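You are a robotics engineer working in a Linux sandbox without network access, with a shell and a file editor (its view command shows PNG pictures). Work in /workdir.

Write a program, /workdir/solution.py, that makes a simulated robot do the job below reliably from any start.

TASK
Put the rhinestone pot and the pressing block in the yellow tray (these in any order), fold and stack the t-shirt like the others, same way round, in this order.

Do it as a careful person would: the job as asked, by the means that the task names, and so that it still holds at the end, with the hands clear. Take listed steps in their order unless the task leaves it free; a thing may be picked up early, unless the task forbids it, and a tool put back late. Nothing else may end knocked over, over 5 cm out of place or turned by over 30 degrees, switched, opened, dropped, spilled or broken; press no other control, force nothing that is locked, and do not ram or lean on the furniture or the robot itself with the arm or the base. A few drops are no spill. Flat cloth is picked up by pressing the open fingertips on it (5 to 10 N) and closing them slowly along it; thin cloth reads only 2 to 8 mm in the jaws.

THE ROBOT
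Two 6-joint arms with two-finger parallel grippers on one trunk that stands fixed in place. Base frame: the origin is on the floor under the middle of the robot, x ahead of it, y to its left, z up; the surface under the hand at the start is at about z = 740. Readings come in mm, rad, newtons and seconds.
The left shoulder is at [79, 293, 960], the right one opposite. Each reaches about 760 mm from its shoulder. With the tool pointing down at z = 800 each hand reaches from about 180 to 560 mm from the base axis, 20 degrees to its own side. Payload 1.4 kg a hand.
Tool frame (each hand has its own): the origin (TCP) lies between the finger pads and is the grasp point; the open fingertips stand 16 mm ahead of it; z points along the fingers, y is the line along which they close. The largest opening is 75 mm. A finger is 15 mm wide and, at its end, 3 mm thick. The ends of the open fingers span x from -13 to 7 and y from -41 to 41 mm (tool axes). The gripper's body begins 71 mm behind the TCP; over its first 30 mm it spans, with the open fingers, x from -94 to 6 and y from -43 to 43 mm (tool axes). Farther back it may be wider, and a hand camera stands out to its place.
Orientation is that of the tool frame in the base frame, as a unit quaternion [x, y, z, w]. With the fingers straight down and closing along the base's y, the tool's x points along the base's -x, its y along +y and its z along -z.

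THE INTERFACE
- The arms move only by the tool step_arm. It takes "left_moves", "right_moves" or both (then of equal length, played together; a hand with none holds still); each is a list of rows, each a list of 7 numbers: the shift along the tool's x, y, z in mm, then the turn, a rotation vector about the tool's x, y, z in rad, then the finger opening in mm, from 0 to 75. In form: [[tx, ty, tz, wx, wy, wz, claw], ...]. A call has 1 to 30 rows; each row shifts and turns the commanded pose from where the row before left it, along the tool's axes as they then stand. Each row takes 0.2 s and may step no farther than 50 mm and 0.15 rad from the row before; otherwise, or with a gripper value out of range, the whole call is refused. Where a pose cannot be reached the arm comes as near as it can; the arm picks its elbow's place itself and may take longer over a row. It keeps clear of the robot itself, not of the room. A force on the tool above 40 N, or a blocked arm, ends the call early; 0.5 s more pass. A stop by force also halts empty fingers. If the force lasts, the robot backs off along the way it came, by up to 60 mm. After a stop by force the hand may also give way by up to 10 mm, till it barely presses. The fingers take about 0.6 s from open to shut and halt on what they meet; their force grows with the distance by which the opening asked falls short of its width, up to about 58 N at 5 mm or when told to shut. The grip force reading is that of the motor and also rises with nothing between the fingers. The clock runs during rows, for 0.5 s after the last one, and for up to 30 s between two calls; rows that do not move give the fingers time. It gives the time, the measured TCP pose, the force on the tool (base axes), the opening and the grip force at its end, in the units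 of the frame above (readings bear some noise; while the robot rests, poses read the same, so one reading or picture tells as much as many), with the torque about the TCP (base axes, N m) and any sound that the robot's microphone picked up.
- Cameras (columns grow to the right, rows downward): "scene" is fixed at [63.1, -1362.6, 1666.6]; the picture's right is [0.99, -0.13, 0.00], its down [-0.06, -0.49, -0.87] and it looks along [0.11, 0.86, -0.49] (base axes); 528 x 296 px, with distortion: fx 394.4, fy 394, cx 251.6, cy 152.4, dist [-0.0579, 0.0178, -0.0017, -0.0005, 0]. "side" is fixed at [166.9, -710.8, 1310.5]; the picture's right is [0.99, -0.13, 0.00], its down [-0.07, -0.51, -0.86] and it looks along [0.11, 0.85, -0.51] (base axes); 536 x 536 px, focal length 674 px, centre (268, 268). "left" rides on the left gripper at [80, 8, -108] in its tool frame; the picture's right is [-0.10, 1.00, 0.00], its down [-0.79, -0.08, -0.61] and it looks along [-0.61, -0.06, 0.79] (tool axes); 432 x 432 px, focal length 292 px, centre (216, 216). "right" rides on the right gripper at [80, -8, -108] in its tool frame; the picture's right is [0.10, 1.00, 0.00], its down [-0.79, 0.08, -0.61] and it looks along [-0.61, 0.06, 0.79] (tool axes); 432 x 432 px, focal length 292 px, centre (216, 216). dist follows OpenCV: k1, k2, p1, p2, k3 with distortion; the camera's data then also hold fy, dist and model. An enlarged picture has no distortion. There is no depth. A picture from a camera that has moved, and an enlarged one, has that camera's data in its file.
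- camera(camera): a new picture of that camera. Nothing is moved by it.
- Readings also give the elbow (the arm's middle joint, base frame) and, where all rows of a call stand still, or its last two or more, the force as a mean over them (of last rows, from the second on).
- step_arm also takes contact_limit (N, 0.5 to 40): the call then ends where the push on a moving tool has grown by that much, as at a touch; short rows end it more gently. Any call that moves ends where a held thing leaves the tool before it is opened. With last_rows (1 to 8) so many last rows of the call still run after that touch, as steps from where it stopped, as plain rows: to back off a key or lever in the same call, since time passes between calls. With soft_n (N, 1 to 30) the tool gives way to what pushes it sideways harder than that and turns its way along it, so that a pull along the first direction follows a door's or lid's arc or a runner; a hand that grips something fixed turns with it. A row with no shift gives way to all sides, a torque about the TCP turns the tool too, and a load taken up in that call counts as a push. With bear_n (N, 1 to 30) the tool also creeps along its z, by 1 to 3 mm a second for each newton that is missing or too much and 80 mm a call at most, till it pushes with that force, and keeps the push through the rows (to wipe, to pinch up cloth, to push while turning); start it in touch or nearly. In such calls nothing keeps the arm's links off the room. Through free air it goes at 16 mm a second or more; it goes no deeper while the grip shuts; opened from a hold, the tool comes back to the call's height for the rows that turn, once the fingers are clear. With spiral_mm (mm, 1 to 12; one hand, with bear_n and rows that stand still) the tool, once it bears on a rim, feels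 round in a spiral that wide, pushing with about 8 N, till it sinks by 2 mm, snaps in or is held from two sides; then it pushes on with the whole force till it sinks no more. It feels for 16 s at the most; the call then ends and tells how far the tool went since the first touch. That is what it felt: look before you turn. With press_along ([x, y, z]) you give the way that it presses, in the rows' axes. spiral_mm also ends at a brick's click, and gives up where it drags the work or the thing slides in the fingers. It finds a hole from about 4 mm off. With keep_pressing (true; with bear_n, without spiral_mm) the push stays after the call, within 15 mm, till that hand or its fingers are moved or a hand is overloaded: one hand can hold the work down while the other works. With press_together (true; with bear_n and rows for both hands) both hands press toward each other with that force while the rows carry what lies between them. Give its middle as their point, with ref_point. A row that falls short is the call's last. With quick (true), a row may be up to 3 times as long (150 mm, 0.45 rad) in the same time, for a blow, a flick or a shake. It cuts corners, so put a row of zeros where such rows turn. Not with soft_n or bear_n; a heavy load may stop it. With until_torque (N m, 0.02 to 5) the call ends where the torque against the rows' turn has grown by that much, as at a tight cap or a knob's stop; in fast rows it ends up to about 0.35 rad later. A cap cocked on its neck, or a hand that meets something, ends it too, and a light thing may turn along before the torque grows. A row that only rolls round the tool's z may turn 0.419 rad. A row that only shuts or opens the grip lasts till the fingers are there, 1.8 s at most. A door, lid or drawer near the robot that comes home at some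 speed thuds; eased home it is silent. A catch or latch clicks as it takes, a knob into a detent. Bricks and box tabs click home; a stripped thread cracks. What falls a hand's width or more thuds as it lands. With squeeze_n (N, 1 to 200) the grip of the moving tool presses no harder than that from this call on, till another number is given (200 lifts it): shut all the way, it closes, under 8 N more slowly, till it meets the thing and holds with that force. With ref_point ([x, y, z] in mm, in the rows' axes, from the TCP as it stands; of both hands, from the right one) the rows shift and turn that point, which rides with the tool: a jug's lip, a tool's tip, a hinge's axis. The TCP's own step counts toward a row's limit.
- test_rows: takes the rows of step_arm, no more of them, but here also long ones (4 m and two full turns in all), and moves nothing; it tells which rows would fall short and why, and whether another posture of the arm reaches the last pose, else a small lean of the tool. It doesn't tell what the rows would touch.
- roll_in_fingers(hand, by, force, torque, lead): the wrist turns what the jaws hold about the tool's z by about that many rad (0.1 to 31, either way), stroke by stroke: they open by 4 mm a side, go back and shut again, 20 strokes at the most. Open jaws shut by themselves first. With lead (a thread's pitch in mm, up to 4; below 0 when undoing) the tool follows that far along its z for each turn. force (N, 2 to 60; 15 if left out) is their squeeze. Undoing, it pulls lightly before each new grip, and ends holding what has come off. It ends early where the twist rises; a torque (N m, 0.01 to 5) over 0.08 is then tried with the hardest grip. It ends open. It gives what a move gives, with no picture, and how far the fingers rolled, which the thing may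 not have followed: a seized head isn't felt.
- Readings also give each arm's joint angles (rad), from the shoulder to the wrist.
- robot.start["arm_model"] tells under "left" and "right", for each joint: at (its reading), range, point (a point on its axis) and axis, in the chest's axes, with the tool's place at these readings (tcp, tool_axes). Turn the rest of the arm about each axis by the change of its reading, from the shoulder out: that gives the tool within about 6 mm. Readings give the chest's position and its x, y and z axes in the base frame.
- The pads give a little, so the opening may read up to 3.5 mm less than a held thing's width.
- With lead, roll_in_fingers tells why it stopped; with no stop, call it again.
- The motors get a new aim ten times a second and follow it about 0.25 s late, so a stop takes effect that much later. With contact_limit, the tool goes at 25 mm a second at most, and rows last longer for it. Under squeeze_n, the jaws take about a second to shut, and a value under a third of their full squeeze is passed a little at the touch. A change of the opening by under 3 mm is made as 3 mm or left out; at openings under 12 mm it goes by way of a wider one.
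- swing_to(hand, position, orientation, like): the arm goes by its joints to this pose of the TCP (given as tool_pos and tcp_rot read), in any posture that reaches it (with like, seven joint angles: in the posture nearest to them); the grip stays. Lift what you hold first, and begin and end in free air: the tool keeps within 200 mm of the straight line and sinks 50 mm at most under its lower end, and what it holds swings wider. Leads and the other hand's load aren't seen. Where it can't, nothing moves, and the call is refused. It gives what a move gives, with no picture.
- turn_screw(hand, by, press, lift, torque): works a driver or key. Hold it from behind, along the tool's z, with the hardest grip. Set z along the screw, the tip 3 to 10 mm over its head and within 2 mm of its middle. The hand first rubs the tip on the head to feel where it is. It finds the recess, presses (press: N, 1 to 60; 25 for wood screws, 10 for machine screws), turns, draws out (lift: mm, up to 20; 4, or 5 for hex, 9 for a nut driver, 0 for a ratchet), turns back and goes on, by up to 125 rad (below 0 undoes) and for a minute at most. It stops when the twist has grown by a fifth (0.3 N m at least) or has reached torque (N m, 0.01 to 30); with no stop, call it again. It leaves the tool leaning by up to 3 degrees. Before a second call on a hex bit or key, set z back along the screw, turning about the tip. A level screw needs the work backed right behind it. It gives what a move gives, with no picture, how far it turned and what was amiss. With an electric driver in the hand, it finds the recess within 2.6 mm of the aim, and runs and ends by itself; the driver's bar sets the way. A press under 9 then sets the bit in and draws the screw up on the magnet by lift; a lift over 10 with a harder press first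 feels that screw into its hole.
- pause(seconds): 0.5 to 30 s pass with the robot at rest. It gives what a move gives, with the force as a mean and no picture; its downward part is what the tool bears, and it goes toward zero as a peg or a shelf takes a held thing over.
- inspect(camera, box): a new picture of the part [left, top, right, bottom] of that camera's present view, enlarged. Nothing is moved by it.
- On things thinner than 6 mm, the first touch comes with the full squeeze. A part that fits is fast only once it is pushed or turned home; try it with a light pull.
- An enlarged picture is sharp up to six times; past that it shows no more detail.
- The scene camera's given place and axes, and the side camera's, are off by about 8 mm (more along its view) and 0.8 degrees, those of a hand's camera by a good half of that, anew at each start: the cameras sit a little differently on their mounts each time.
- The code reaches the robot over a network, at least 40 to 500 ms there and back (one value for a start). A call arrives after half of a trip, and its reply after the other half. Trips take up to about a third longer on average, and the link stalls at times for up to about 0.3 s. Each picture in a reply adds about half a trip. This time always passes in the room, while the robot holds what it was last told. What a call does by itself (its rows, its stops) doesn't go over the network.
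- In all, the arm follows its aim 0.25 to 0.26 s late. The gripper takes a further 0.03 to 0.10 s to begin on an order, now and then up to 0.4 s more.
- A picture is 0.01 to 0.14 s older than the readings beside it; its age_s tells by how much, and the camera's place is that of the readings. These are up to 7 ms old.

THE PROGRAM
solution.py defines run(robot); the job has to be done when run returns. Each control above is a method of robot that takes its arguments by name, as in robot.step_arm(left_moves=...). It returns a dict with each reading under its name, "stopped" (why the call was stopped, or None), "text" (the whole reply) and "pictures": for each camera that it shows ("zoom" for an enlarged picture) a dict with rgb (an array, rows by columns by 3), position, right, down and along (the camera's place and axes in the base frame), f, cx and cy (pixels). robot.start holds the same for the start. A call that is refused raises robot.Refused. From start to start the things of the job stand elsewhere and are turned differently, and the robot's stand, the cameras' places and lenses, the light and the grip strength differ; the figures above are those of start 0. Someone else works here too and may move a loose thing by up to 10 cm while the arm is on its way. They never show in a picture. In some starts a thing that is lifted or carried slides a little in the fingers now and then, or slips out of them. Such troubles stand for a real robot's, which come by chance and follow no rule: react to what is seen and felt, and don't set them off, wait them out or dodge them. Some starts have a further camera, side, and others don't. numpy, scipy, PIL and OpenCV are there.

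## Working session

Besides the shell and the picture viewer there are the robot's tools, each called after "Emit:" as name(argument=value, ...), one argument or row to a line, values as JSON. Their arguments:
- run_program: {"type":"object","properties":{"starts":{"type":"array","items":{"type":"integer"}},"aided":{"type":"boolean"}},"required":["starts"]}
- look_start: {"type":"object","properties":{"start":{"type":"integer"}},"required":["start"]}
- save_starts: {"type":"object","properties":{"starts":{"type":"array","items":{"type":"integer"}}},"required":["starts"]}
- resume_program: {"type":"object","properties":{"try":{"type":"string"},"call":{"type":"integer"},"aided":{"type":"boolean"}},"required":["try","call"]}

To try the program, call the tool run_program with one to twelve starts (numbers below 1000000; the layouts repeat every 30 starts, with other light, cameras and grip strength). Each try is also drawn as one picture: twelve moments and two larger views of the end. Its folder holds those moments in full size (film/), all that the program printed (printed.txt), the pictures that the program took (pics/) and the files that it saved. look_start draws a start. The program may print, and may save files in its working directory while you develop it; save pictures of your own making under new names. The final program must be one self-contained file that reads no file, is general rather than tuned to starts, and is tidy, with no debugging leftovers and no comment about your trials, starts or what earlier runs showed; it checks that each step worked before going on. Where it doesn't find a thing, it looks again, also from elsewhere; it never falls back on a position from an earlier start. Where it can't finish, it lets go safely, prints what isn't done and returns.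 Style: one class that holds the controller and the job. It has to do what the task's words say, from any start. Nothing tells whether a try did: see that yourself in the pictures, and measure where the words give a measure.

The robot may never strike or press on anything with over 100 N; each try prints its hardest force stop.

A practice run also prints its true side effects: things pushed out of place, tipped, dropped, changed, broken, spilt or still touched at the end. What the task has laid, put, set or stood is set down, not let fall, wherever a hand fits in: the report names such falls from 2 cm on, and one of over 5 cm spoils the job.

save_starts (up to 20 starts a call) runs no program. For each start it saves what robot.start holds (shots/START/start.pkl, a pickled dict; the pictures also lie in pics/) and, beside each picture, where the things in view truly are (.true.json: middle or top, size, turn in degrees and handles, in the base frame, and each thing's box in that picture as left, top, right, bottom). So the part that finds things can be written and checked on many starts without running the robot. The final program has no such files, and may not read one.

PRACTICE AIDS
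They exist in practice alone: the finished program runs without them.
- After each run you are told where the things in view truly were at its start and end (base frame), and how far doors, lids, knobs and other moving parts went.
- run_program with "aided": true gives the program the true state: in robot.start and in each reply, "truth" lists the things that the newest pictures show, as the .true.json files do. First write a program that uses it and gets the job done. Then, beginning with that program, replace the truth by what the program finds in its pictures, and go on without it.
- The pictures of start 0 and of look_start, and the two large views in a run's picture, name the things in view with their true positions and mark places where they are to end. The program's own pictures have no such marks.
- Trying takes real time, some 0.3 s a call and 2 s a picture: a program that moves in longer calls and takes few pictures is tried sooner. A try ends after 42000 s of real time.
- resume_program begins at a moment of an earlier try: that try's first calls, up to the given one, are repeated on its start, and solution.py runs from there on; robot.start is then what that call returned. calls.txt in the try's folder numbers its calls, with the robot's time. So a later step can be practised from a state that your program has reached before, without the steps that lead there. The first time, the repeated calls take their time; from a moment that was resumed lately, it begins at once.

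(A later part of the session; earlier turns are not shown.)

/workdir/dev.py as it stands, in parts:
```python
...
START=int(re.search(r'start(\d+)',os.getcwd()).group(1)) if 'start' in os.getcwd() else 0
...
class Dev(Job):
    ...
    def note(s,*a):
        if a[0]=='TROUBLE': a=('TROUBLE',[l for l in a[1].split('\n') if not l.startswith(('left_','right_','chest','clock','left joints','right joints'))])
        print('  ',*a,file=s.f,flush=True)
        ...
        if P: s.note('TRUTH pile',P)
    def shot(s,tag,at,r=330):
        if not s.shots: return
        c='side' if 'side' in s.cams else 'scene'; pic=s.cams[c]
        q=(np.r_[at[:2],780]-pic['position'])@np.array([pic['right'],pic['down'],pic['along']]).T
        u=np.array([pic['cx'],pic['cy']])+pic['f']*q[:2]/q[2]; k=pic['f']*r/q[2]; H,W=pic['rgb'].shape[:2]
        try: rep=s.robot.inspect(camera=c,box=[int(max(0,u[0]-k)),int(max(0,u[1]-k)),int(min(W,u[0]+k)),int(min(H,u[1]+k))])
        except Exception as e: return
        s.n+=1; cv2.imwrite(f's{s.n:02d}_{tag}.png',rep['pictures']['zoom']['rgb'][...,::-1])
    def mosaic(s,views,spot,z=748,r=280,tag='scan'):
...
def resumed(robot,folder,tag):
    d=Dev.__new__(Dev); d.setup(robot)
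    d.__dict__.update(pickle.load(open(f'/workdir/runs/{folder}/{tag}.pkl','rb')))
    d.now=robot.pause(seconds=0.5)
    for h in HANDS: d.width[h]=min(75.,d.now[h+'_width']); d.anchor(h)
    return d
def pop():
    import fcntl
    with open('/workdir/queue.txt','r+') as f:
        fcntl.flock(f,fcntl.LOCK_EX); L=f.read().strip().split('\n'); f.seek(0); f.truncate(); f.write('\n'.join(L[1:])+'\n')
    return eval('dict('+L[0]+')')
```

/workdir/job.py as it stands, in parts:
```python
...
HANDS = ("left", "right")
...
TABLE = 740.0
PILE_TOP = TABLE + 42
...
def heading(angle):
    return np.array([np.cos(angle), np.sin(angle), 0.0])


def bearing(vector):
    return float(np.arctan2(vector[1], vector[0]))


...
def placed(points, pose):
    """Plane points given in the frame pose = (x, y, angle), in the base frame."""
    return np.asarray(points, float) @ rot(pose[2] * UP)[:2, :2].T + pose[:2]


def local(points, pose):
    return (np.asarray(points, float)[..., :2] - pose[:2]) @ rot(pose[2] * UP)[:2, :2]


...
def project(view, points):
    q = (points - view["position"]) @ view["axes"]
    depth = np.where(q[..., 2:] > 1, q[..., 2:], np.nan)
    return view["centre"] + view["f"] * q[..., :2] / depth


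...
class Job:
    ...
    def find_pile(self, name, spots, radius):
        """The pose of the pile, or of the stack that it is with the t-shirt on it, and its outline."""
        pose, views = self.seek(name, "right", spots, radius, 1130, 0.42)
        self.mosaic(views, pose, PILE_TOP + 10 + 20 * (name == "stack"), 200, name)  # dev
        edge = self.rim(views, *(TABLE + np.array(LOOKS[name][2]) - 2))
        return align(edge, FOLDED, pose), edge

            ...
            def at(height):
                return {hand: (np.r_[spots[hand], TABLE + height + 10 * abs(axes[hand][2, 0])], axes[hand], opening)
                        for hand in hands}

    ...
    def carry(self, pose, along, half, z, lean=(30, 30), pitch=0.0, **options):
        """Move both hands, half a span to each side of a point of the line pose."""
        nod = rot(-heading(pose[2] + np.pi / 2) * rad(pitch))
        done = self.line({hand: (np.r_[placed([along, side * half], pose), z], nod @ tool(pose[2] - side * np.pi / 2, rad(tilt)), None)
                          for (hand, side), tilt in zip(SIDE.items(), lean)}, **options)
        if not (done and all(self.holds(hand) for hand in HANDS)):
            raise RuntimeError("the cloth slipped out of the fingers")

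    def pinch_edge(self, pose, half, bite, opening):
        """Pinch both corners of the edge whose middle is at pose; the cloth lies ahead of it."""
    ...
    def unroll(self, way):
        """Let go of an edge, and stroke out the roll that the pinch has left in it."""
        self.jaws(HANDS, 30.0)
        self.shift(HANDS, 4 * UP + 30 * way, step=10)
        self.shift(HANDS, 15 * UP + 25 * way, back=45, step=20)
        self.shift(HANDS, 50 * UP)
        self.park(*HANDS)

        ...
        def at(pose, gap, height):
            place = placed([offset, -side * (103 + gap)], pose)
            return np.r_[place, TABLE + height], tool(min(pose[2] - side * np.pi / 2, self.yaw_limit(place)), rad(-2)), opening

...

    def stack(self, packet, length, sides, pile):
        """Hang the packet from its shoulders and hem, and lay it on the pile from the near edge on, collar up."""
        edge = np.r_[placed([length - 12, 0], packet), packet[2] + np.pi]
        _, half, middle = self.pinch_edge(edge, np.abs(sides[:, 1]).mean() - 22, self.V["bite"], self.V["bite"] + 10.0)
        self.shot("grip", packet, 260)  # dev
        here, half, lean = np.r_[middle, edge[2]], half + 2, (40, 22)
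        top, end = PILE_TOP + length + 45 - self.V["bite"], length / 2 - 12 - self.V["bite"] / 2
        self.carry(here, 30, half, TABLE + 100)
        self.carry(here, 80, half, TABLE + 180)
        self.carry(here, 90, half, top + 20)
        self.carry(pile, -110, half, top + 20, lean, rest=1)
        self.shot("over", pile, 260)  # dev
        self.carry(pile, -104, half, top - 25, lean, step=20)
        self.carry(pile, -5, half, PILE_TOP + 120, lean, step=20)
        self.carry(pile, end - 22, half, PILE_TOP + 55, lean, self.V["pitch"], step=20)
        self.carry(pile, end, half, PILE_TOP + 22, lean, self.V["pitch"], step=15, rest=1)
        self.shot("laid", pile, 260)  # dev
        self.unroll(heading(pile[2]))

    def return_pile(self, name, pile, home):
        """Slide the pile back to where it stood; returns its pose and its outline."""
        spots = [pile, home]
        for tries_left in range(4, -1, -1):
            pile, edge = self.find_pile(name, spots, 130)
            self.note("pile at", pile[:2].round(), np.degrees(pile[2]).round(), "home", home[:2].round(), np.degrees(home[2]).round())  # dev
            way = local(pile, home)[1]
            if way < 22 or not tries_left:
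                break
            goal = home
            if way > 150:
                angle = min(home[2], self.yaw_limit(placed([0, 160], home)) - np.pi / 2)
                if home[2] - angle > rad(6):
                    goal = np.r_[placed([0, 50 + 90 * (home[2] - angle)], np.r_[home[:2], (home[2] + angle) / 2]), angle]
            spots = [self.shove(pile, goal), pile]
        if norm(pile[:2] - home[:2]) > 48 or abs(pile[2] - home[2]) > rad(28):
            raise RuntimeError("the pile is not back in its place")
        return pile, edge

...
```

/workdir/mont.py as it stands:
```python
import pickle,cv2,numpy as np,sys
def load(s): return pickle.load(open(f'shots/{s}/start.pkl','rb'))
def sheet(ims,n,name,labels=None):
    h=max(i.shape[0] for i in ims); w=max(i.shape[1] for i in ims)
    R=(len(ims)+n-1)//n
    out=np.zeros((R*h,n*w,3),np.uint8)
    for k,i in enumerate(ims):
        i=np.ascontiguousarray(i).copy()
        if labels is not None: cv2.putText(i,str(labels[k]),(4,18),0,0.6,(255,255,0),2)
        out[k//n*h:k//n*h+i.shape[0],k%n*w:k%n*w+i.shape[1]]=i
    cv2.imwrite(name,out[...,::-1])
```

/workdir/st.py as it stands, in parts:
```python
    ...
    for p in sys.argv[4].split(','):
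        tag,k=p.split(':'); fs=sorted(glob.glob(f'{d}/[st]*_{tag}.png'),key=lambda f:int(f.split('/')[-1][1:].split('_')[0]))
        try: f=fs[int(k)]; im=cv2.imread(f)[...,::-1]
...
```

View /workdir/v.png

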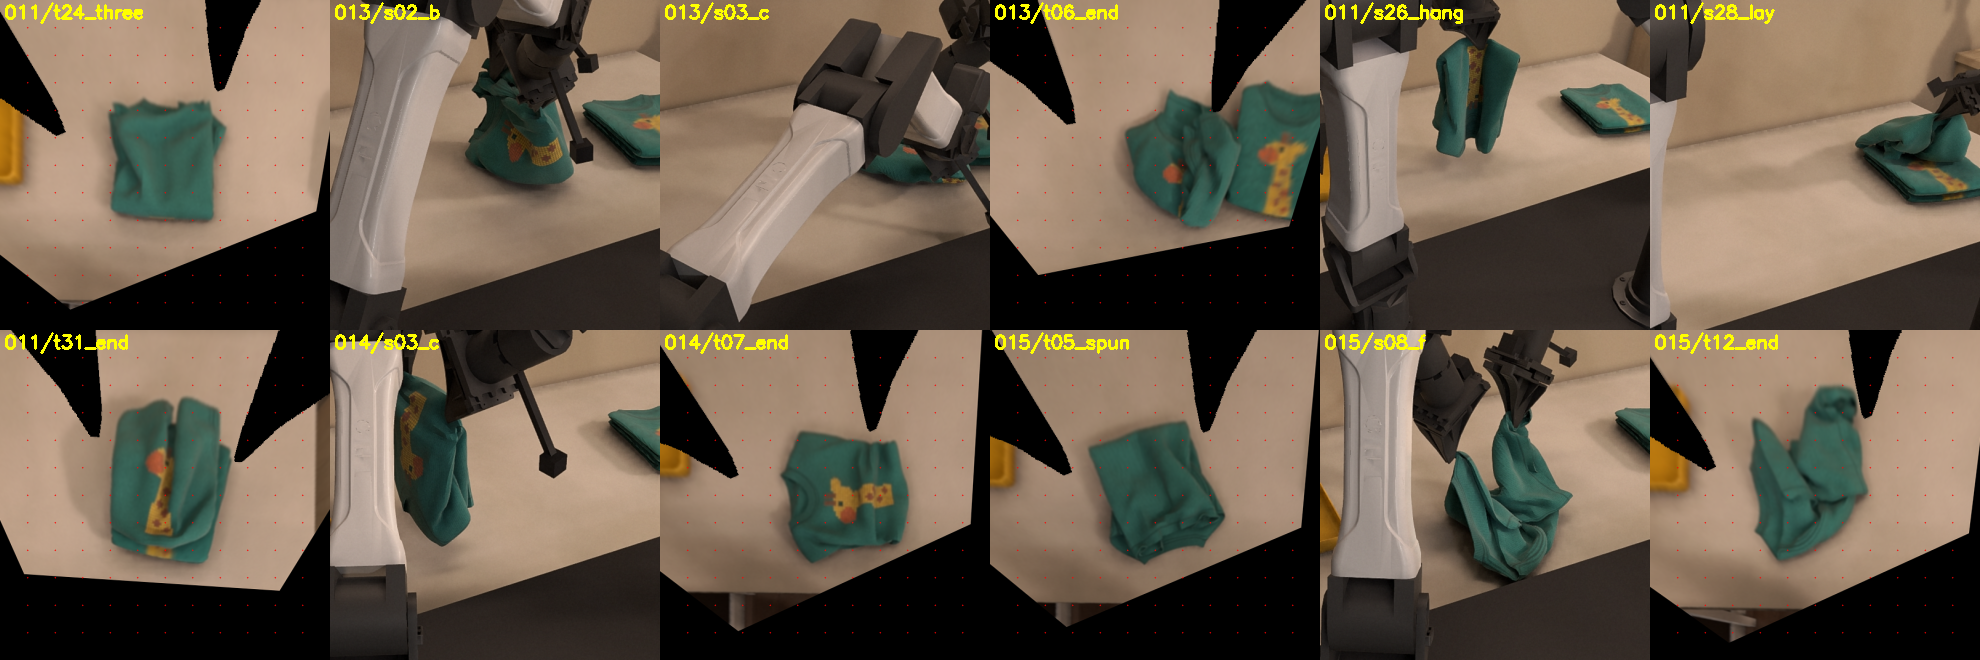

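```bash
cd /workdir && python st.py 19 300 6 'scan:-1,pack:0,pack:-1' 30 32 38 41 44 50; python - <<'E'
import glob,pickle,numpy as np
from job import *
for s in (30,32,38,41,44,50,36,37):
    d=f'runs/019_start{s}'; out=str(s)
    for f in sorted(glob.glob(d+'/t*_pack.png')):
        i=int(f.split('/t')[1].split('_')[0]); t=[t for t in pickle.load(open(glob.glob(f'{d}/v{i-1:02d}*')[0],'rb'))['truth'] if t['name']=='teal t-shirt'][0]
        c=np.array(t['corners']); n=np.array(t['neck']); m=c.mean(0); pose=np.r_[m[:2],bearing(n-m)]
        out+=' | neck %d hem '%local(n,pose)[0]+' '.join('%d,%d,%d'%(*local(p,pose),p[2]-740) for p in t['own_corners'][:2])+' top%d'%(t['top_z']-740)
    print(out)
E
```

```text
30 | neck 105 hem 76,-41,10 84,2,8 top40 | neck 105 hem 74,-41,7 84,1,4 top39 | neck 105 hem 74,-41,7 84,1,4 top39
32 | neck 108 hem 85,-31,19 90,25,6 top44 | neck 108 hem 85,-35,19 92,21,5 top46 | neck 108 hem 85,-35,19 92,21,5 top46
38 | neck 105 hem 87,-16,4 99,7,5 top48 | neck 106 hem 86,-15,4 99,5,4 top41 | neck 106 hem 86,-15,4 99,5,4 top41
41 | neck 106 hem 99,-7,12 88,14,12 top56 | neck 107 hem 97,-10,4 87,7,10 top46 | neck 107 hem 97,-10,4 87,7,10 top46
44 | neck 115 hem 86,3,8 52,27,20 top47 | neck 115 hem 85,-3,5 56,26,15 top34 | neck 115 hem 85,-3,5 56,26,15 top34
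50 | neck 104 hem 55,-29,10 100,-17,5 top47 | neck 106 hem 56,-35,9 101,-19,4 top45 | neck 106 hem 56,-35,9 101,-19,4 top45
36 | neck 101 hem 118,-15,7 83,10,5 top54 | neck 103 hem 113,-16,8 84,10,4 top54 | neck 103 hem 113,-16,8 84,10,4 top54
37 | neck 98 hem 55,-52,38 81,28,18 top58 | neck 97 hem 76,-39,43 80,24,15 top54 | neck 97 hem 76,-39,43 80,24,15 top54
```

View /workdir/v.png

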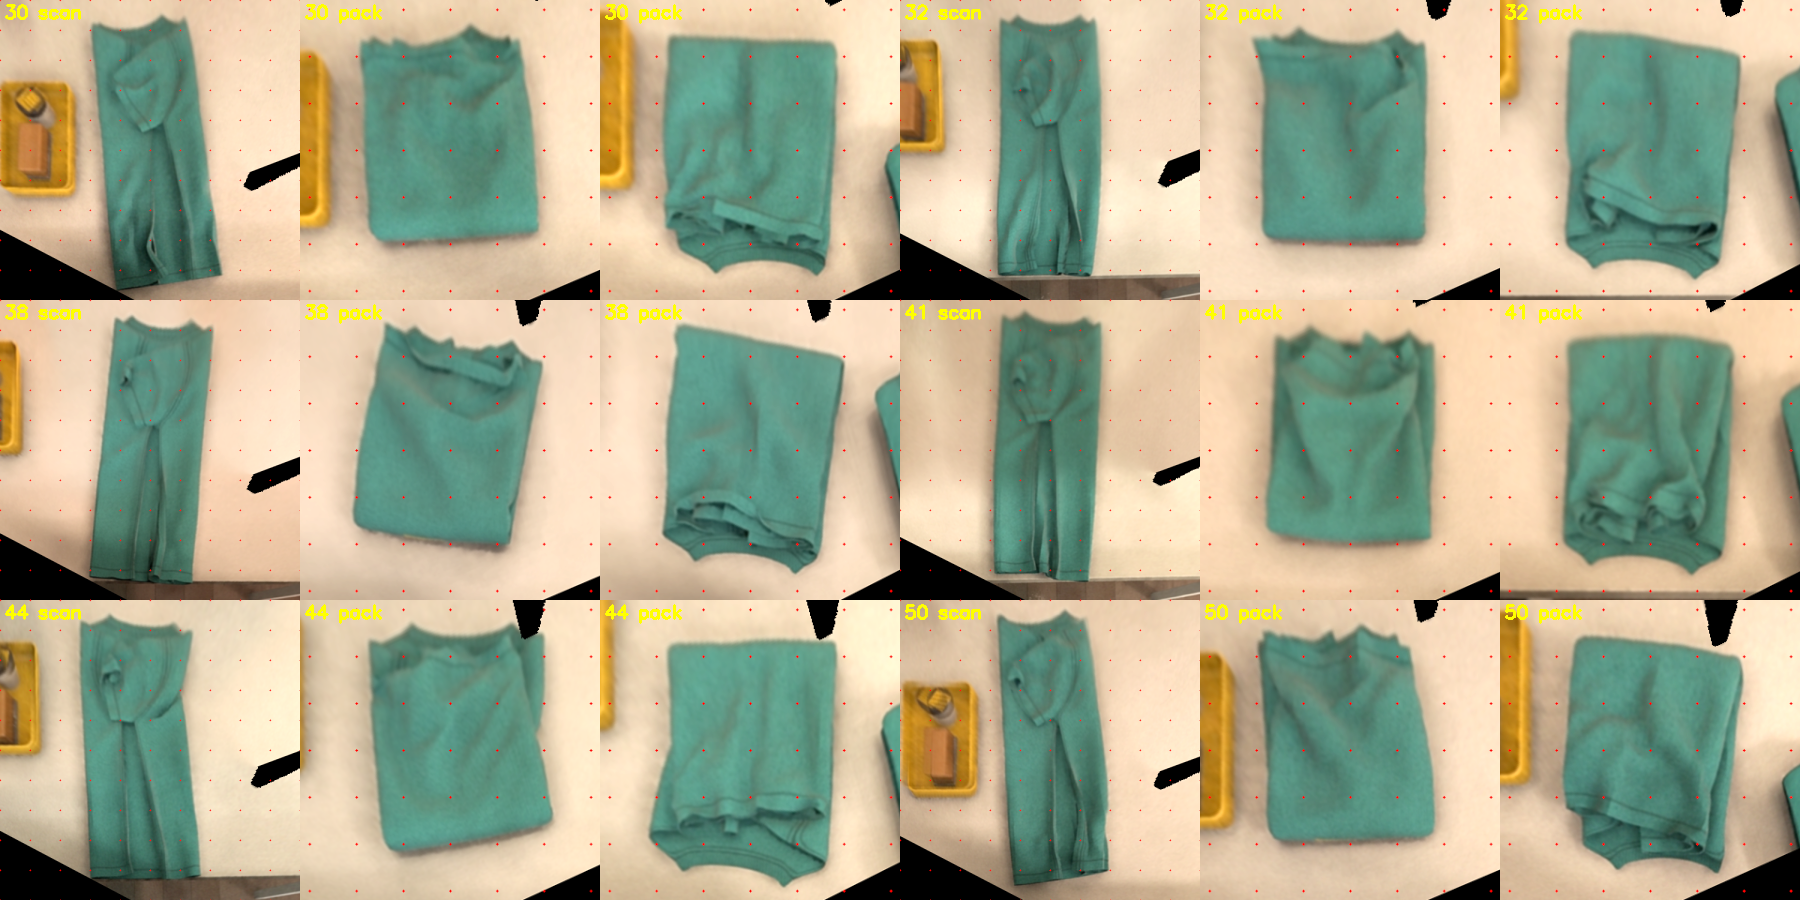

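```bash
cd /workdir && for s in 30 32 36 37 38 41 44 45 46 47 50; do c=$(grep "MARK ready" runs/019_start$s/log.txt | awk '{print $4}'); echo "$s ready $c: $(grep -A3 -E " $c" runs/019_start$s/calls.txt | cut -c1-70 | tr '\n' ';')"; done; for s in 0 2 3 4 6 9 12 14 16 19 21 26; do echo $s $(head -1 runs/018_start$s/log.txt); done; grep -A40 "MARK ready" runs/018_start14/log.txt | cut -c1-140 | head -34
```

```text
30 ready 390.7: 197 390.7 s step_arm;198 390.8 s camera;199 394.1 s step_arm;200 398.9 s step_arm;
32 ready 397.9: 199 397.9 s step_arm;200 398.1 s camera;201 401.6 s step_arm;202 405.1 s step_arm;
36 ready 361.6: 185 361.6 s step_arm;186 361.7 s camera;187 365.2 s step_arm;188 370.4 s step_arm;
37 ready 394.0: 199 394.0 s step_arm;200 394.2 s camera;201 397.6 s step_arm;202 402.4 s step_arm;
38 ready 347.6: 180 347.6 s step_arm;181 347.7 s camera;182 351.1 s step_arm;183 356.2 s step_arm;
41 ready 381.3: 172 381.3 s step_arm;173 381.5 s camera;174 385.2 s step_arm;175 390.7 s step_arm;
44 ready 383.3: 178 383.3 s step_arm;179 383.6 s camera;180 387.2 s step_arm;181 392.6 s step_arm;
45 ready 369.7: 188 369.7 s step_arm;189 369.9 s camera;190 373.4 s step_arm;191 379.0 s step_arm;
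46 ready 361.7: 186 361.7 s step_arm;187 361.8 s camera;188 365.1 s step_arm;189 370.6 s step_arm;
47 ready 344.2: 174 344.2 s step_arm;175 344.2 s camera;176 347.7 s step_arm;177 352.9 s step_arm;178 354.4 s step_arm;
50 ready 391.9: 191 391.9 s step_arm;192 392.1 s camera;193 395.2 s step_arm;194 400.1 s step_arm;
0 {'far': 106, 'sweep': 0, 'end': 94}
2 {'far': 106, 'sweep': 1, 'end': 94}
3 {'far': 98, 'sweep': 0, 'end': 94}
4 {'far': 98, 'sweep': 1, 'end': 94}
6 {'far': 106, 'sweep': 0, 'end': 94}
9 {'far': 106, 'sweep': 1, 'end': 94}
12 {'far': 98, 'sweep': 0, 'end': 94}
14 {'far': 98, 'sweep': 1, 'end': 94}
16 {'far': 106, 'sweep': 0, 'end': 94}
19 {'far': 106, 'sweep': 1, 'end': 94}
21 {'far': 98, 'sweep': 0, 'end': 94}
26 {'far': 98, 'sweep': 1, 'end': 94}
   MARK ready clock 359.7
[1555s c363.2] park r p[ 260 -447  945] err[-0  3 -0] ypr[-1 -1  0] F[ 0.8 -0.9  0.4] w75.1 g0.1
[1558s c367.1] pinch l p[532  98 811] err[-5  4  1] ypr[-89  -1 -29] F[-2.4  0.3 -0.4] w49.9 g0.0
[1558s c367.1] pinch r p[534 -43 812] err[-2 -0  2] ypr[89  0 29] F[-3.3  0  -0.7] w50.0 g0.0
[1568s c368.6] pinch l p[535  95 761] err[-2  0  4] ypr[-91  -1 -30] F[-0.4 -0.5  0.5] w49.9 g0.3
[1568s c368.6] pinch r p[533 -40 761] err[-3  3  4] ypr[90  0 30] F[0.6 0.1 0.4] w50.0 g0.2
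[1598s c370.3] pinch l p[534  94 750] err[-3 -0  3] ypr[-91  -1 -30] F[-0.1  0.8  7.9] w49.9 g0.2
[1599s c370.3] pinch r p[532 -40 752] err[-4  3  5] ypr[90  0 30] F[ 0.4 -0.2  9.7] w50.0 g0.2
[1742s c377.1] pinch l p[534  93 748] err[-3 -2  1] ypr[-91  -1 -30] F[-1   0.6  7.3] w3.4 g48.9
[1742s c377.1] pinch r p[529 -37 752] err[-6  5  5] ypr[90 -1 31] F[-1.1 -0.8 10.2] w6.1 g26.1
[1772s c378.4] pinch l p[535  93 756] err[-2 -2 -5] ypr[-91  -1 -30] F[-0.1  0  -0.6] w3.2 g48.9
[1772s c378.4] pinch r p[532 -36 759] err[-3  7 -2] ypr[90 -1 31] F[ 0.4  0.5 -0.8] w5.9 g24.6
   off middle [20. -2.]
[1812s c380.4] carry l p[501  94 835] err[-3 -1 -5] ypr[-91  -1 -31] F[ 1.6  0.1 -0.7] w3.2 g49.0
[1812s c380.4] carry r p[502 -36 836] err[-0  2 -4] ypr[89  0 30] F[2.6 0.1 0.1] w5.4 g50.8
[1843s c382.0] carry l p[448  96 929] err[ 3  0 -1] ypr[-91  -1 -30] F[ 2.4 -1.3 -0.1] w3.2 g48.0
[1843s c382.0] carry r p[445 -36 926] err[ 3  1 -4] ypr[89  0 30] F[2.1 0.8 0.6] w5.4 g50.8
[1872s c383.8] carry l p[ 428   98 1047] err[ 3  1 -7] ypr[-89   3 -31] F[ 0.3  0.7 -0.8] w3.2 g47.9
[1872s c383.8] carry r p[ 427  -35 1045] err[ 4  2 -9] ypr[88  3 31] F[-0.5 -0.2 -0.5] w5.2 g51.1
[1921s c386.6] carry l p[ 499 -140 1059] err[-4  1  5] ypr[-81  19 -59] F[-1.9  0.2  0.4] w3.2 g48.1
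[1921s c386.6] carry r p[ 507 -270 1049] err[-5  4 -5] ypr[91 16 16] F[-1.7  0.6 -2.4] w5.2 g50.6
[1947s c388.0] carry l p[ 495 -142 1020] err[ 2 -0  6] ypr[-83  12 -55] F[-2.4  0.7 -0.7] w3.2 g48.1
[1947s c388.0] carry r p[ 499 -271 1012] err[-3  3 -2] ypr[92 10 15] F[-0.1  0.3 -0.7] w5.2 g51.2
[2000s c390.6] carry l p[ 378 -146  900] err[ -5   3 -12] ypr[-87  17 -49] F[ 1.3 -2  -1.8] w3.2 g48.0
[2000s c390.6] carry r p[ 386 -279  908] err[-6  3 -4] ypr[94 12 17] F[0.8 0.2 0.1] w5.2 g50.4
[2039s c392.3] carry l p[ 316 -152  834] err[-8  1 -3] ypr[-88  30 -42] F[ 0.4 -0.4  0.7] w3.2 g47.2
[2039s c392.3] carry r p[ 320 -284  831] err[-12   2  -6] ypr[93 25 26] F[ 1   0.5 -0.6] w5.2 g50.7
[2079s c393.9] carry l p[ 303 -155  806] err[1 0 4] ypr[-85  33 -40] F[0.2 2.5 1.5] w3.2 g47.6
[2079s c393.9] carry r p[ 308 -284  802] err[-2  4  0] ypr[94 28 31] F[-0.7  1   2.4] w5.2 g51.0
[2102s c395.1] stack l p[ 304 -155  806] err[3 0 4] ypr[-85  33 -39] F[-0.5  1.4  1.3] w30.2 g0.0
[2102s c395.1] stack r p[ 307 -283  801] err[-4  4 -1] ypr[94 28 31] F[0  0.3 0.8] w30.2 g0.1
[2129s c396.5] stack l p[ 276 -156  800] err[ 4  1 -6] ypr[-85  30 -37] F[-0.6  0.1 -0.2] w30.2 g0.1
[2129s c396.5] stack r p[ 283 -289  807] err[3 0 1] ypr[94 29 30] F[ 1.5  0.4 -0.5] w30.2 g0.1
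[2151s c398.2] stack l p[ 228 -138  844] err[-1 -5 -6] ypr[-90  15 -31] F[-0.5 -1.9  0.1] w30.2 g0.0
```

```bash
cd /workdir && cp job.py old/job_019.py && python - <<'E'
import re
s=open('job.py').read()
a=s.index('    def stack(self'); b=s.index('    def return_pile')
s=s[:a]+'''    def stack(self, packet, length, sides, pile):
        """Hang the packet from its fold and lay it on the pile from the far edge on, collar up."""
        _, half, middle = self.pinch_edge(packet, np.abs(sides[:, 0]).mean() - self.V["inset"], self.V["bite"], self.V["bite"] + 8.0)
        self.shot("grip", packet, 260)  # dev
        here, half = np.r_[middle, packet[2] + np.pi], half + 2
        pile = np.r_[placed([0, -local(middle, packet)[1]], pile), pile[2]]
        self.note("off middle", local(middle, packet).round())  # dev
        top = PILE_TOP + length + 15
        self.carry(here, -30, half, TABLE + 100)
        self.carry(here, -90, half, TABLE + 190)
        self.carry(here, -110, half, top + 20)
        self.shot("hang", placed([-110, 0], here), 200, 930)  # dev
        for along, across, z, lean, pitch in self.V["path"]:
            self.carry(np.r_[placed([0, across], pile), pile[2]], along, half, z + (top if z < 0 or along > 60 else PILE_TOP), lean, pitch, step=20, rest=1)
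            self.shot("lay", pile, 230, 860)  # dev
        self.unroll(-heading(pile[2]))

'''+s[b:]
open('job.py','w').write(s)
s=open('dev.py').read()
s=s.replace("def shot(s,tag,at,r=330):","def shot(s,tag,at,r=330,z=780):").replace("np.r_[at[:2],780]","np.r_[at[:2],z]")
s=s.replace("        s.n+=1; cv2.imwrite(f's{s.n:02d}_{tag}.png'","        if tag in('hang','lay'): s.where(rep.get('truth',[]))\n        s.n+=1; cv2.imwrite(f's{s.n:02d}_{tag}.png'")
s=s.replace("    def shot(","""    def where(s,T):
        S=[t for t in T if t['name']=='teal t-shirt']; P=sorted([t for t in T+s.truth if t['name'].startswith('folded')],key=lambda t:-t['centre'][2])
        if S and P:
            pose=np.r_[P[0]['centre'][:2],rad(P[0]['yaw']+90)]; f=lambda p:'%d,%d,%d'%(*local(p,pose),p[2]-782)
            s.note('WHERE hands',*[f(s.pose(h)[0]) for h in HANDS],'neck',f(S[0]['neck']),'hem',*map(f,S[0]['own_corners'][:2]),'slv',*map(f,S[0]['own_corners'][2:]))
    def shot(""")
open('dev.py','w').write(s)
E
cat > t.py <<'E'
F=(50,15); M=(40,22); N=(36,26)
def run(robot):
    V=dict(inset=22,bite=42); V.update(pop()); Dev.V=V
    d=resumed(robot,f"{V['src']:03d}_start{START}",'ready'); d.note(V)
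    try:
        d.stack(d.packet,d.length,d.sides,d.pile)
        d.find_pile('stack',[d.pile],130); d.shot('end',d.pile,200)
    except Exception: d.note(traceback.format_exc()); print('CRASH')
E
cat job.py dev.py t.py > solution.py
cat > queue.txt <<'E'
src=19,path=[(110,10,20,F,0),(100,10,-20,F,0),(70,10,-45,F,5),(-10,5,130,F,15),(-72,0,55,M,30),(-94,0,20,N,30)]
src=19,path=[(140,10,20,F,0),(135,10,-30,F,0),(70,10,-45,F,5),(-10,5,130,F,15),(-72,0,55,M,30),(-94,0,20,N,30)]
E
```

```text
(no output)
```

Emit:
resume_program(
  try="019_start38",
  call=181,
  aided=true,
)

```text
start 38: the program ran to its end; ended at 408 s after 35 calls; force stops 0; side effects: tee pile was pushed out of place; picture: runs/020_start38/film.png
truly, at the start (base frame, mm): rhinestone pot middle [320.0, 276.0, 756.0], turned 80.0 degrees; yellow tray top [537.0, 268.0, 744.0], turned -90.0 degrees; pressing block middle [296.0, 143.0, 753.0], turned -69.0 degrees; teal t-shirt middle [493.0, -70.0, 742.0], its own corners (two of the hem, then the upper outer ends) [[262.0, -237.0, 742.0], [262.0, 96.0, 742.0], [608.0, 182.0, 743.0], [608.0, -322.0, 743.0]], the middle of its top edge [696.0, -70.0, 742.0], 100% lying open; yellow tray middle [537.0, 268.0, 752.0], turned -90.0 degrees
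truly, at the end (base frame, mm): rhinestone pot middle [579.0, 268.0, 760.0], turned 80.0 degrees; yellow tray top [537.0, 268.0, 744.0], turned -90.0 degrees; pressing block middle [513.0, 266.0, 757.0], turned 1.0 degrees; teal t-shirt middle [388.0, -207.0, 796.0], its own corners (two of the hem, then the upper outer ends) [[446.0, -142.0, 785.0], [468.0, -243.0, 790.0], [450.0, -148.0, 797.0], [439.0, -241.0, 801.0]], the middle of its top edge [507.0, -179.0, 783.0], 29% lying open; folded teal t-shirt middle [409.0, -202.0, 771.0], turned -76.0 degrees; folded teal t-shirt middle [422.0, -199.0, 750.0], turned -79.0 degrees; yellow tray middle [537.0, 268.0, 752.0], turned -90.0 degrees
```

Emit:
resume_program(
  try="019_start38",
  call=181,
  aided=true,
)

```text
start 38: the program ran to its end; ended at 406 s after 35 calls; force stops 0; side effects: tee pile was pushed out of place; picture: runs/021_start38/film.png
truly, at the start (base frame, mm): rhinestone pot middle [320.0, 276.0, 756.0], turned 80.0 degrees; yellow tray top [537.0, 268.0, 744.0], turned -90.0 degrees; pressing block middle [296.0, 143.0, 753.0], turned -69.0 degrees; teal t-shirt middle [493.0, -70.0, 742.0], its own corners (two of the hem, then the upper outer ends) [[262.0, -237.0, 742.0], [262.0, 96.0, 742.0], [608.0, 182.0, 743.0], [608.0, -322.0, 743.0]], the middle of its top edge [696.0, -70.0, 742.0], 100% lying open; yellow tray middle [537.0, 268.0, 752.0], turned -90.0 degrees
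truly, at the end (base frame, mm): rhinestone pot middle [579.0, 268.0, 760.0], turned 80.0 degrees; yellow tray top [537.0, 268.0, 744.0], turned -90.0 degrees; pressing block middle [513.0, 266.0, 757.0], turned 1.0 degrees; teal t-shirt middle [387.0, -207.0, 796.0], its own corners (two of the hem, then the upper outer ends) [[451.0, -140.0, 784.0], [467.0, -267.0, 783.0], [456.0, -151.0, 796.0], [441.0, -242.0, 793.0]], the middle of its top edge [505.0, -176.0, 783.0], 28% lying open; folded teal t-shirt middle [409.0, -202.0, 771.0], turned -76.0 degrees; folded teal t-shirt middle [422.0, -199.0, 750.0], turned -79.0 degrees; yellow tray middle [537.0, 268.0, 752.0], turned -90.0 degrees
```

```bash
cd /workdir; grep -h -E "WHERE|path" runs/02[01]_*/log.txt
```

```text
   {'inset': 22, 'bite': 42, 'src': 19, 'path': [(110, 10, 20, (50, 15), 0), (100, 10, -20, (50, 15), 0), (70, 10, -45, (50, 15), 5), (-10, 5, 130, (50, 15), 15), (-72, 0, 55, (40, 22), 30), (-94, 0, 20, (36, 26), 30)]}
   WHERE hands 87,289,263 44,165,274 neck 61,216,58 hem 47,259,88 30,191,86 slv 78,284,133 29,177,143
   WHERE hands 103,74,263 98,-59,265 neck 126,8,55 hem 100,46,85 96,-45,73 slv 123,54,111 102,-48,129
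   WHERE hands 94,73,211 89,-61,224 neck 116,-10,7 hem 87,40,31 87,-59,31 slv 113,40,61 95,-56,83
   WHERE hands 62,72,189 57,-61,193 neck 118,4,-15 hem 69,43,7 52,-57,1 slv 93,42,33 63,-46,49
   WHERE hands -16,70,120 -20,-64,125 neck 120,4,-15 hem 55,48,2 53,-52,1 slv 68,41,9 33,-44,21
   WHERE hands -79,65,52 -82,-70,52 neck 114,0,1 hem 53,48,3 51,-54,7 slv 62,42,12 23,-45,21
   WHERE hands -96,58,26 -100,-69,19 neck 102,-3,1 hem 50,48,3 47,-54,9 slv 53,41,16 18,-45,20
   {'inset': 22, 'bite': 42, 'src': 19, 'path': [(140, 10, 20, (50, 15), 0), (135, 10, -30, (50, 15), 0), (70, 10, -45, (50, 15), 5), (-10, 5, 130, (50, 15), 15), (-72, 0, 55, (40, 22), 30), (-94, 0, 20, (36, 26), 30)]}
   WHERE hands 88,288,262 46,166,269 neck 62,224,56 hem 44,267,87 32,196,84 slv 74,289,136 29,182,141
   WHERE hands 132,73,263 137,-59,266 neck 158,8,58 hem 130,43,85 138,-52,74 slv 149,47,109 142,-51,135
   WHERE hands 132,69,225 125,-60,213 neck 161,29,14 hem 129,58,45 115,-51,20 slv 151,50,57 129,-39,85
   WHERE hands 61,73,186 63,-58,193 neck 119,7,-13 hem 59,42,7 64,-63,1 slv 81,39,27 74,-46,52
   WHERE hands -18,71,118 -19,-64,125 neck 119,9,-13 hem 61,47,2 53,-71,1 slv 72,37,11 33,-45,13
   WHERE hands -80,63,53 -82,-69,51 neck 110,3,1 hem 58,48,2 43,-76,1 slv 64,37,13 23,-46,11
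   WHERE hands -97,58,25 -99,-67,19 neck 99,-1,1 hem 55,48,2 40,-77,1 slv 58,36,16 21,-47,12
```

```bash
cd /workdir && cat > seq.py <<'E'
import sys,glob,cv2,numpy as np
from mont import sheet
# seq.py SIZE NCOLS 'tag:k,...' runs...
S=int(sys.argv[1]); n=int(sys.argv[2]); ims=[];names=[]
for r in sys.argv[4:]:
    for d in sorted(glob.glob(f'runs/{int(r.split("_")[0]):03d}_start'+(r.split('_')[1] if '_' in r else '*'))):
        for p in sys.argv[3].split(','):
            tag,k=p.split(':'); fs=sorted(glob.glob(f'{d}/[st]*_{tag}.png'),key=lambda f:int(f.split('/')[-1][1:].split('_')[0]))
            try: im=cv2.imread(fs[int(k)])[...,::-1]
            except IndexError: im=np.zeros((S,S,3),np.uint8)
            if im.shape[:2]==(400,400): im=im[40:-40,40:-40]
            q=S/max(im.shape[:2]); im=cv2.resize(im,None,fx=q,fy=q,interpolation=cv2.INTER_AREA if q<1 else cv2.INTER_CUBIC)[:S,:S]
            im=(255*(im/max(1,np.percentile(im,97))).clip(0,1)**0.85).astype(np.uint8)
            ims.append(cv2.copyMakeBorder(im,0,S-im.shape[0],0,S-im.shape[1],cv2.BORDER_CONSTANT)); names.append(d[5:].replace('_start','/')+' '+tag+k)
sheet(ims,n,'v.png',names)
E
python seq.py 330 5 'hang:0,lay:0,lay:1,lay:2,lay:3,lay:4,lay:5,end:0,stack:0,grip:0' 20
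```

```text
(no output)
```

View /workdir/v.png

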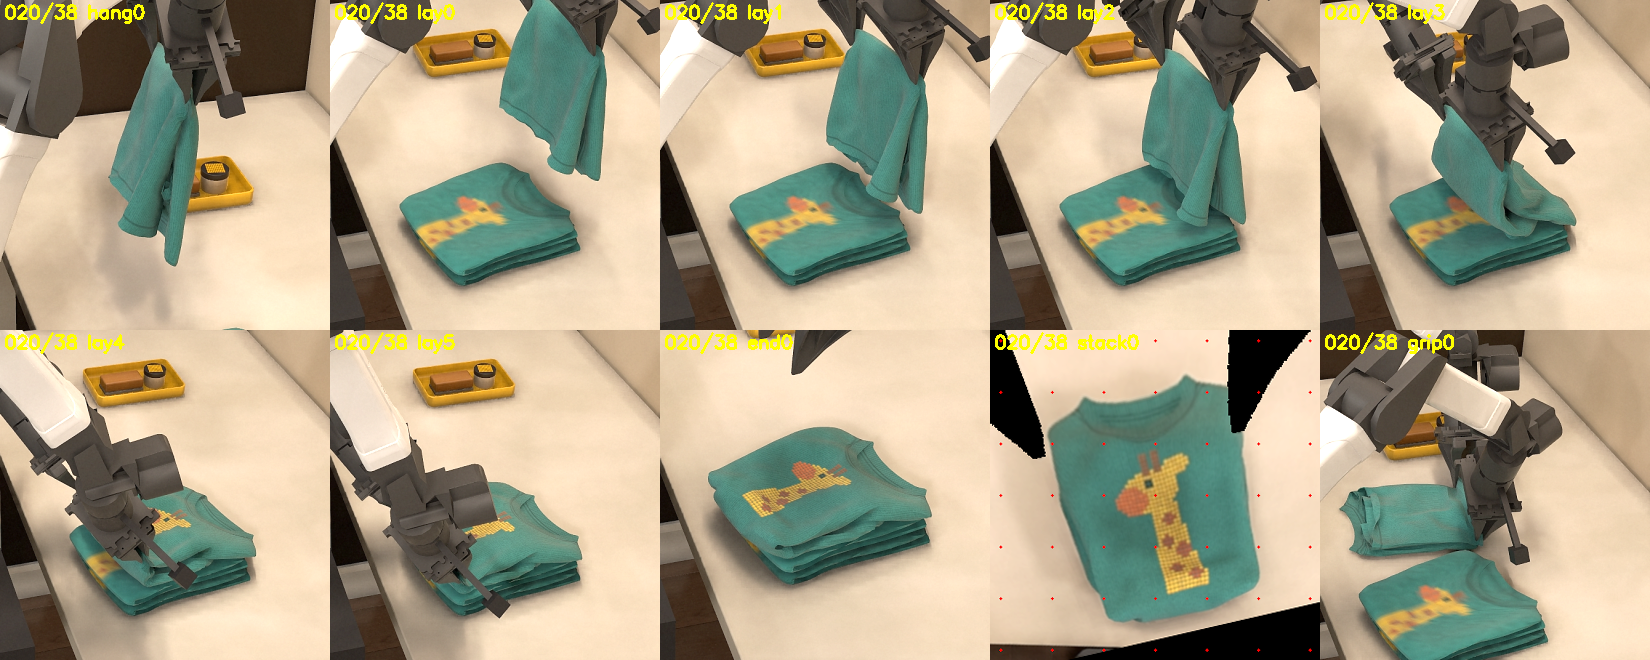

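```bash
cd /workdir && for s in 36 45 46 47 38; do echo == $s; grep -A22 "MARK strip" runs/019_start$s/log.txt | grep -vE "park|MARK" | sed 's/^\[[0-9]*s //' | cut -c1-110 | sed -n '5,16p'; done
```

```text
== 36
c270.8] pinch l p[307  70 745] err[-10   6  -2] ypr[-92  -3 -29] F[-2.1  2.4 10.1] w39.7 g0.1
c270.8] pinch r p[306 -59 747] err[-7 -6  0] ypr[88  0 29] F[-1.5 -3  10.5] w39.5 g0.1
c272.8] pinch l p[310  69 744] err[-7  6 -3] ypr[-92  -2 -29] F[-0.9  2.2  9.6] w1.9 g50.7
c272.8] pinch r p[310 -58 747] err[-4 -5  0] ypr[88  1 29] F[-0.6 -2.8 11.1] w0.0 g39.0
c274.1] pinch l p[316  64 758] err[-2  1 -3] ypr[-92  -1 -30] F[-0.6  0  -1.4] w1.9 g51.3
c274.1] pinch r p[312 -54 760] err[-1 -1 -1] ypr[88  1 30] F[ 0.7  0.4 -1.4] w0.0 g39.4
   MISSED ['right']
c275.1] pinch r p[312 -55 759] err[-2 -2 -2] ypr[88  1 30] F[ 0  -0.1 -1 ] w40.0 g0.1
c276.0] pinch r p[318 -50 787] err[4 3 1] ypr[88  2 31] F[ 0.9 -0.1 -0.1] w40.0 g0.0
c276.9] pinch r p[322 -49 782] err[-4 -1  2] ypr[89  1 30] F[-0.9 -1.4 -0.4] w40.0 g0.0
c278.1] pinch r p[322 -50 757] err[-4 -2  0] ypr[89  1 30] F[-0.2  0   0.4] w40.0 g0.1
c279.8] pinch r p[319 -51 749] err[-7 -3  2] ypr[89  0 29] F[-1.6 -1.7 11.1] w39.8 g0.1
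== 45
c257.4] pinch l p[312  56 744] err[-8  5 -3] ypr[-93  -3 -29] F[-1.7  1.3  6.6] w39.8 g0.1
c257.4] pinch r p[305 -72 747] err[-9 -8 -0] ypr[87  0 28] F[-2.4 -3.1 13.1] w39.8 g0.1
c259.9] pinch l p[315  53 744] err[-5  2 -3] ypr[-93  -2 -30] F[-0.2  1.2  8.1] w2.5 g52.9
c259.9] pinch r p[309 -72 747] err[-5 -7 -0] ypr[87  1 29] F[-1.1 -2.6 12.3] w0.0 g40.4
c261.1] pinch l p[318  52 758] err[-2  0 -3] ypr[-93  -2 -30] F[-1  -0.5  0 ] w2.5 g52.6
c261.1] pinch r p[311 -70 757] err[-3 -5 -4] ypr[87  1 29] F[ 0   0.4 -0.6] w0.0 g40.6
   MISSED ['right']
c262.2] pinch r p[310 -69 757] err[-4 -5 -4] ypr[87  1 29] F[-0.1 -0.3 -1.1] w40.0 g0.2
c263.0] pinch r p[317 -63 785] err[ 4  2 -1] ypr[88  2 30] F[ 0.2  0.2 -0.3] w40.0 g0.0
c263.9] pinch r p[323 -61 781] err[-3 -1  1] ypr[87  2 30] F[-0.2 -0.1  0.1] w40.0 g0.0
c265.2] pinch r p[322 -63 757] err[-4 -3 -0] ypr[87  1 29] F[-0.2 -0.2  0.2] w40.0 g0.3
c266.8] pinch r p[321 -65 749] err[-5 -5  2] ypr[87  1 29] F[-1.5 -1.9 12.2] w39.8 g0.0
== 46
c266.7] pinch l p[323  69 745] err[-5  3 -2] ypr[-95  -4 -29] F[-1.2  0.7  8.6] w39.6 g0.0
c266.7] pinch r p[310 -57 746] err[-8 -7 -1] ypr[85  1 28] F[-0.8 -3.3 12.5] w39.6 g0.1
c273.5] pinch l p[330  65 745] err[ 2 -1 -2] ypr[-95  -2 -30] F[0.4 1  7.3] w4.4 g12.8
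c273.5] pinch r p[313 -56 746] err[-5 -6 -1] ypr[85  2 29] F[-0.5 -2.3 11.1] w0.0 g40.9
c274.7] pinch l p[327  66 757] err[-1  0 -4] ypr[-95  -3 -30] F[ 0  -0.9 -1.2] w4.4 g12.4
c274.7] pinch r p[316 -53 759] err[-2 -3 -2] ypr[85  2 29] F[-1   0.7 -0.7] w0.0 g41.0
   MISSED ['right']
c275.9] pinch r p[315 -53 759] err[-3 -3 -2] ypr[85  2 29] F[-0.2  0.2 -0.9] w40.0 g0.1
c276.7] pinch r p[322 -47 786] err[4 2 0] ypr[85  4 31] F[ 0.2  0.5 -0.1] w40.0 g0.1
c277.5] pinch r p[327 -47 781] err[-3 -1  1] ypr[85  3 30] F[-1.9 -1.2  0.4] w40.0 g0.1
c278.7] pinch r p[327 -48 757] err[-3 -2  0] ypr[85  2 30] F[0.4 0.4 0.6] w40.0 g0.0
c280.4] pinch r p[321 -53 746] err[-9 -7 -1] ypr[85  1 29] F[-1.3 -2.2 12.2] w39.6 g0.2
== 47
c256.7] pinch l p[300  70 746] err[-6  6 -1] ypr[-92  -2 -29] F[-1.4  0.9  8.2] w39.8 g0.1
c256.7] pinch r p[296 -59 747] err[-7 -7  0] ypr[89  0 29] F[-2.2 -1.5  8 ] w39.8 g0.0
c264.3] pinch l p[305  67 746] err[-1  2 -1] ypr[-92  -1 -30] F[0.1 1.4 8.3] w1.8 g54.5
c264.3] pinch r p[302 -56 747] err[-1 -4 -0] ypr[89  1 30] F[ 0.1 -1.3  8.4] w2.6 g6.9
c265.5] pinch l p[307  66 758] err[ 1  2 -3] ypr[-92  -1 -30] F[ 0.4 -0.2 -1.3] w1.8 g55.3
c265.5] pinch r p[302 -54 759] err[-1 -2 -2] ypr[89  1 30] F[-0.6 -0.3 -1.6] w2.6 g6.6
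c266.6] carry l p[338  60 816] err[ 9 -5  2] ypr[-91   1 -31] F[ 0.9 -0.9  0.2] w1.8 g55.5
c266.6] carry r p[337 -49 818] err[10  5  4] ypr[88  3 32] F[ 0.6 -0.1  0.8] w2.6 g7.1
c268.9] carry l p[258  69 912] err[-0  1 -2] ypr[-91  -1 -30] F[ 1   0.5 -1.9] w1.8 g54.8
c268.9] carry r p[257 -54 913] err[ 1 -1 -1] ypr[89  1 30] F[ 0.3 -1  -0.9] w2.6 g7.1
c270.6] carry l p[403  63 910] err[ 1 -1  1] ypr[-91   0 -30] F[-1.4  0.7 -1.6] w1.8 g55.0
c270.6] carry r p[400 -57 910] err[ 2 -1  1] ypr[88  2 30] F[-0.9 -1  -0.9] w2.6 g7.3
== 38
c254.4] pinch l p[261  74 749] err[-3  2  2] ypr[-95  -3 -30] F[-1.2  1.2 12.2] w39.8 g0.0
c254.4] pinch r p[247 -54 746] err[-6 -4 -1] ypr[85  2 29] F[-1.3 -2.1  9.1] w39.8 g0.0
c263.2] pinch l p[267  69 749] err[ 3 -2  2] ypr[-96  -2 -31] F[-0.3  1.6 10.9] w4.6 g55.1
c263.2] pinch r p[252 -51 747] err[-1 -1 -0] ypr[85  3 30] F[ 0.1 -1.2  8.8] w3.4 g12.8
c264.4] pinch l p[266  70 761] err[ 2 -2  0] ypr[-96  -3 -30] F[ 0.1  0.4 -1.1] w4.4 g55.2
c264.4] pinch r p[254 -49 760] err[ 1  1 -1] ypr[85  3 30] F[ 0.7 -0.5 -1.4] w3.2 g12.2
c265.4] carry l p[300  59 817] err[10 -9  3] ypr[-95  -1 -32] F[-0.2 -0.7 -0.5] w4.4 g55.0
c265.4] carry r p[288 -41 818] err[10 10  4] ypr[85  5 32] F[-0.2 -0.2 -0.1] w3.2 g11.8
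c267.4] carry l p[267  70 912] err[ 3 -0 -2] ypr[-95  -3 -30] F[-0.5  0.5 -0.7] w4.4 g54.6
c267.4] carry r p[255 -48 913] err[ 2  0 -1] ypr[85  4 30] F[ 0.5 -0.2 -1.2] w3.2 g12.1
c269.1] carry l p[408  55 909] err[ 3 -2 -0] ypr[-95  -2 -30] F[-1.3  0.1 -0.5] w4.4 g54.9
c269.1] carry r p[396 -59 909] err[2 3 0] ypr[84  4 30] F[-1.1 -1.2 -0.7] w3.2 g11.8
```

```bash
cd /workdir && python - <<'E'
import glob,cv2,numpy as np,pickle
from mont import sheet
ims=[];names=[]
for s in (32,36,37,45,46,47,38,41,44,30):
    d=f'runs/019_start{s}'; f=sorted(glob.glob(d+'/t*_scan.png'))[2]; i=int(f.split('/t')[1].split('_')[0])
    v=pickle.load(open(glob.glob(f'{d}/v{i-2:02d}*')[0],'rb'))
    from job import *
    t=[t for t in v['truth'] if t['name']=='teal t-shirt'][0]; c=np.mean(t['own_corners'][:2],0)+[40,0,0]
    p=project(v,c).astype(int); im=cv2.getRectSubPix(v['rgb'],(190,130),(float(p[0]),float(p[1])))
    im=cv2.resize(im,None,fx=2,fy=2,interpolation=cv2.INTER_CUBIC); ims.append((255*(im/np.percentile(im,97)).clip(0,1)**0.8).astype(np.uint8)); names.append(s)
sheet(ims,5,'v.png',names)
E
```

```text
(no output)
```

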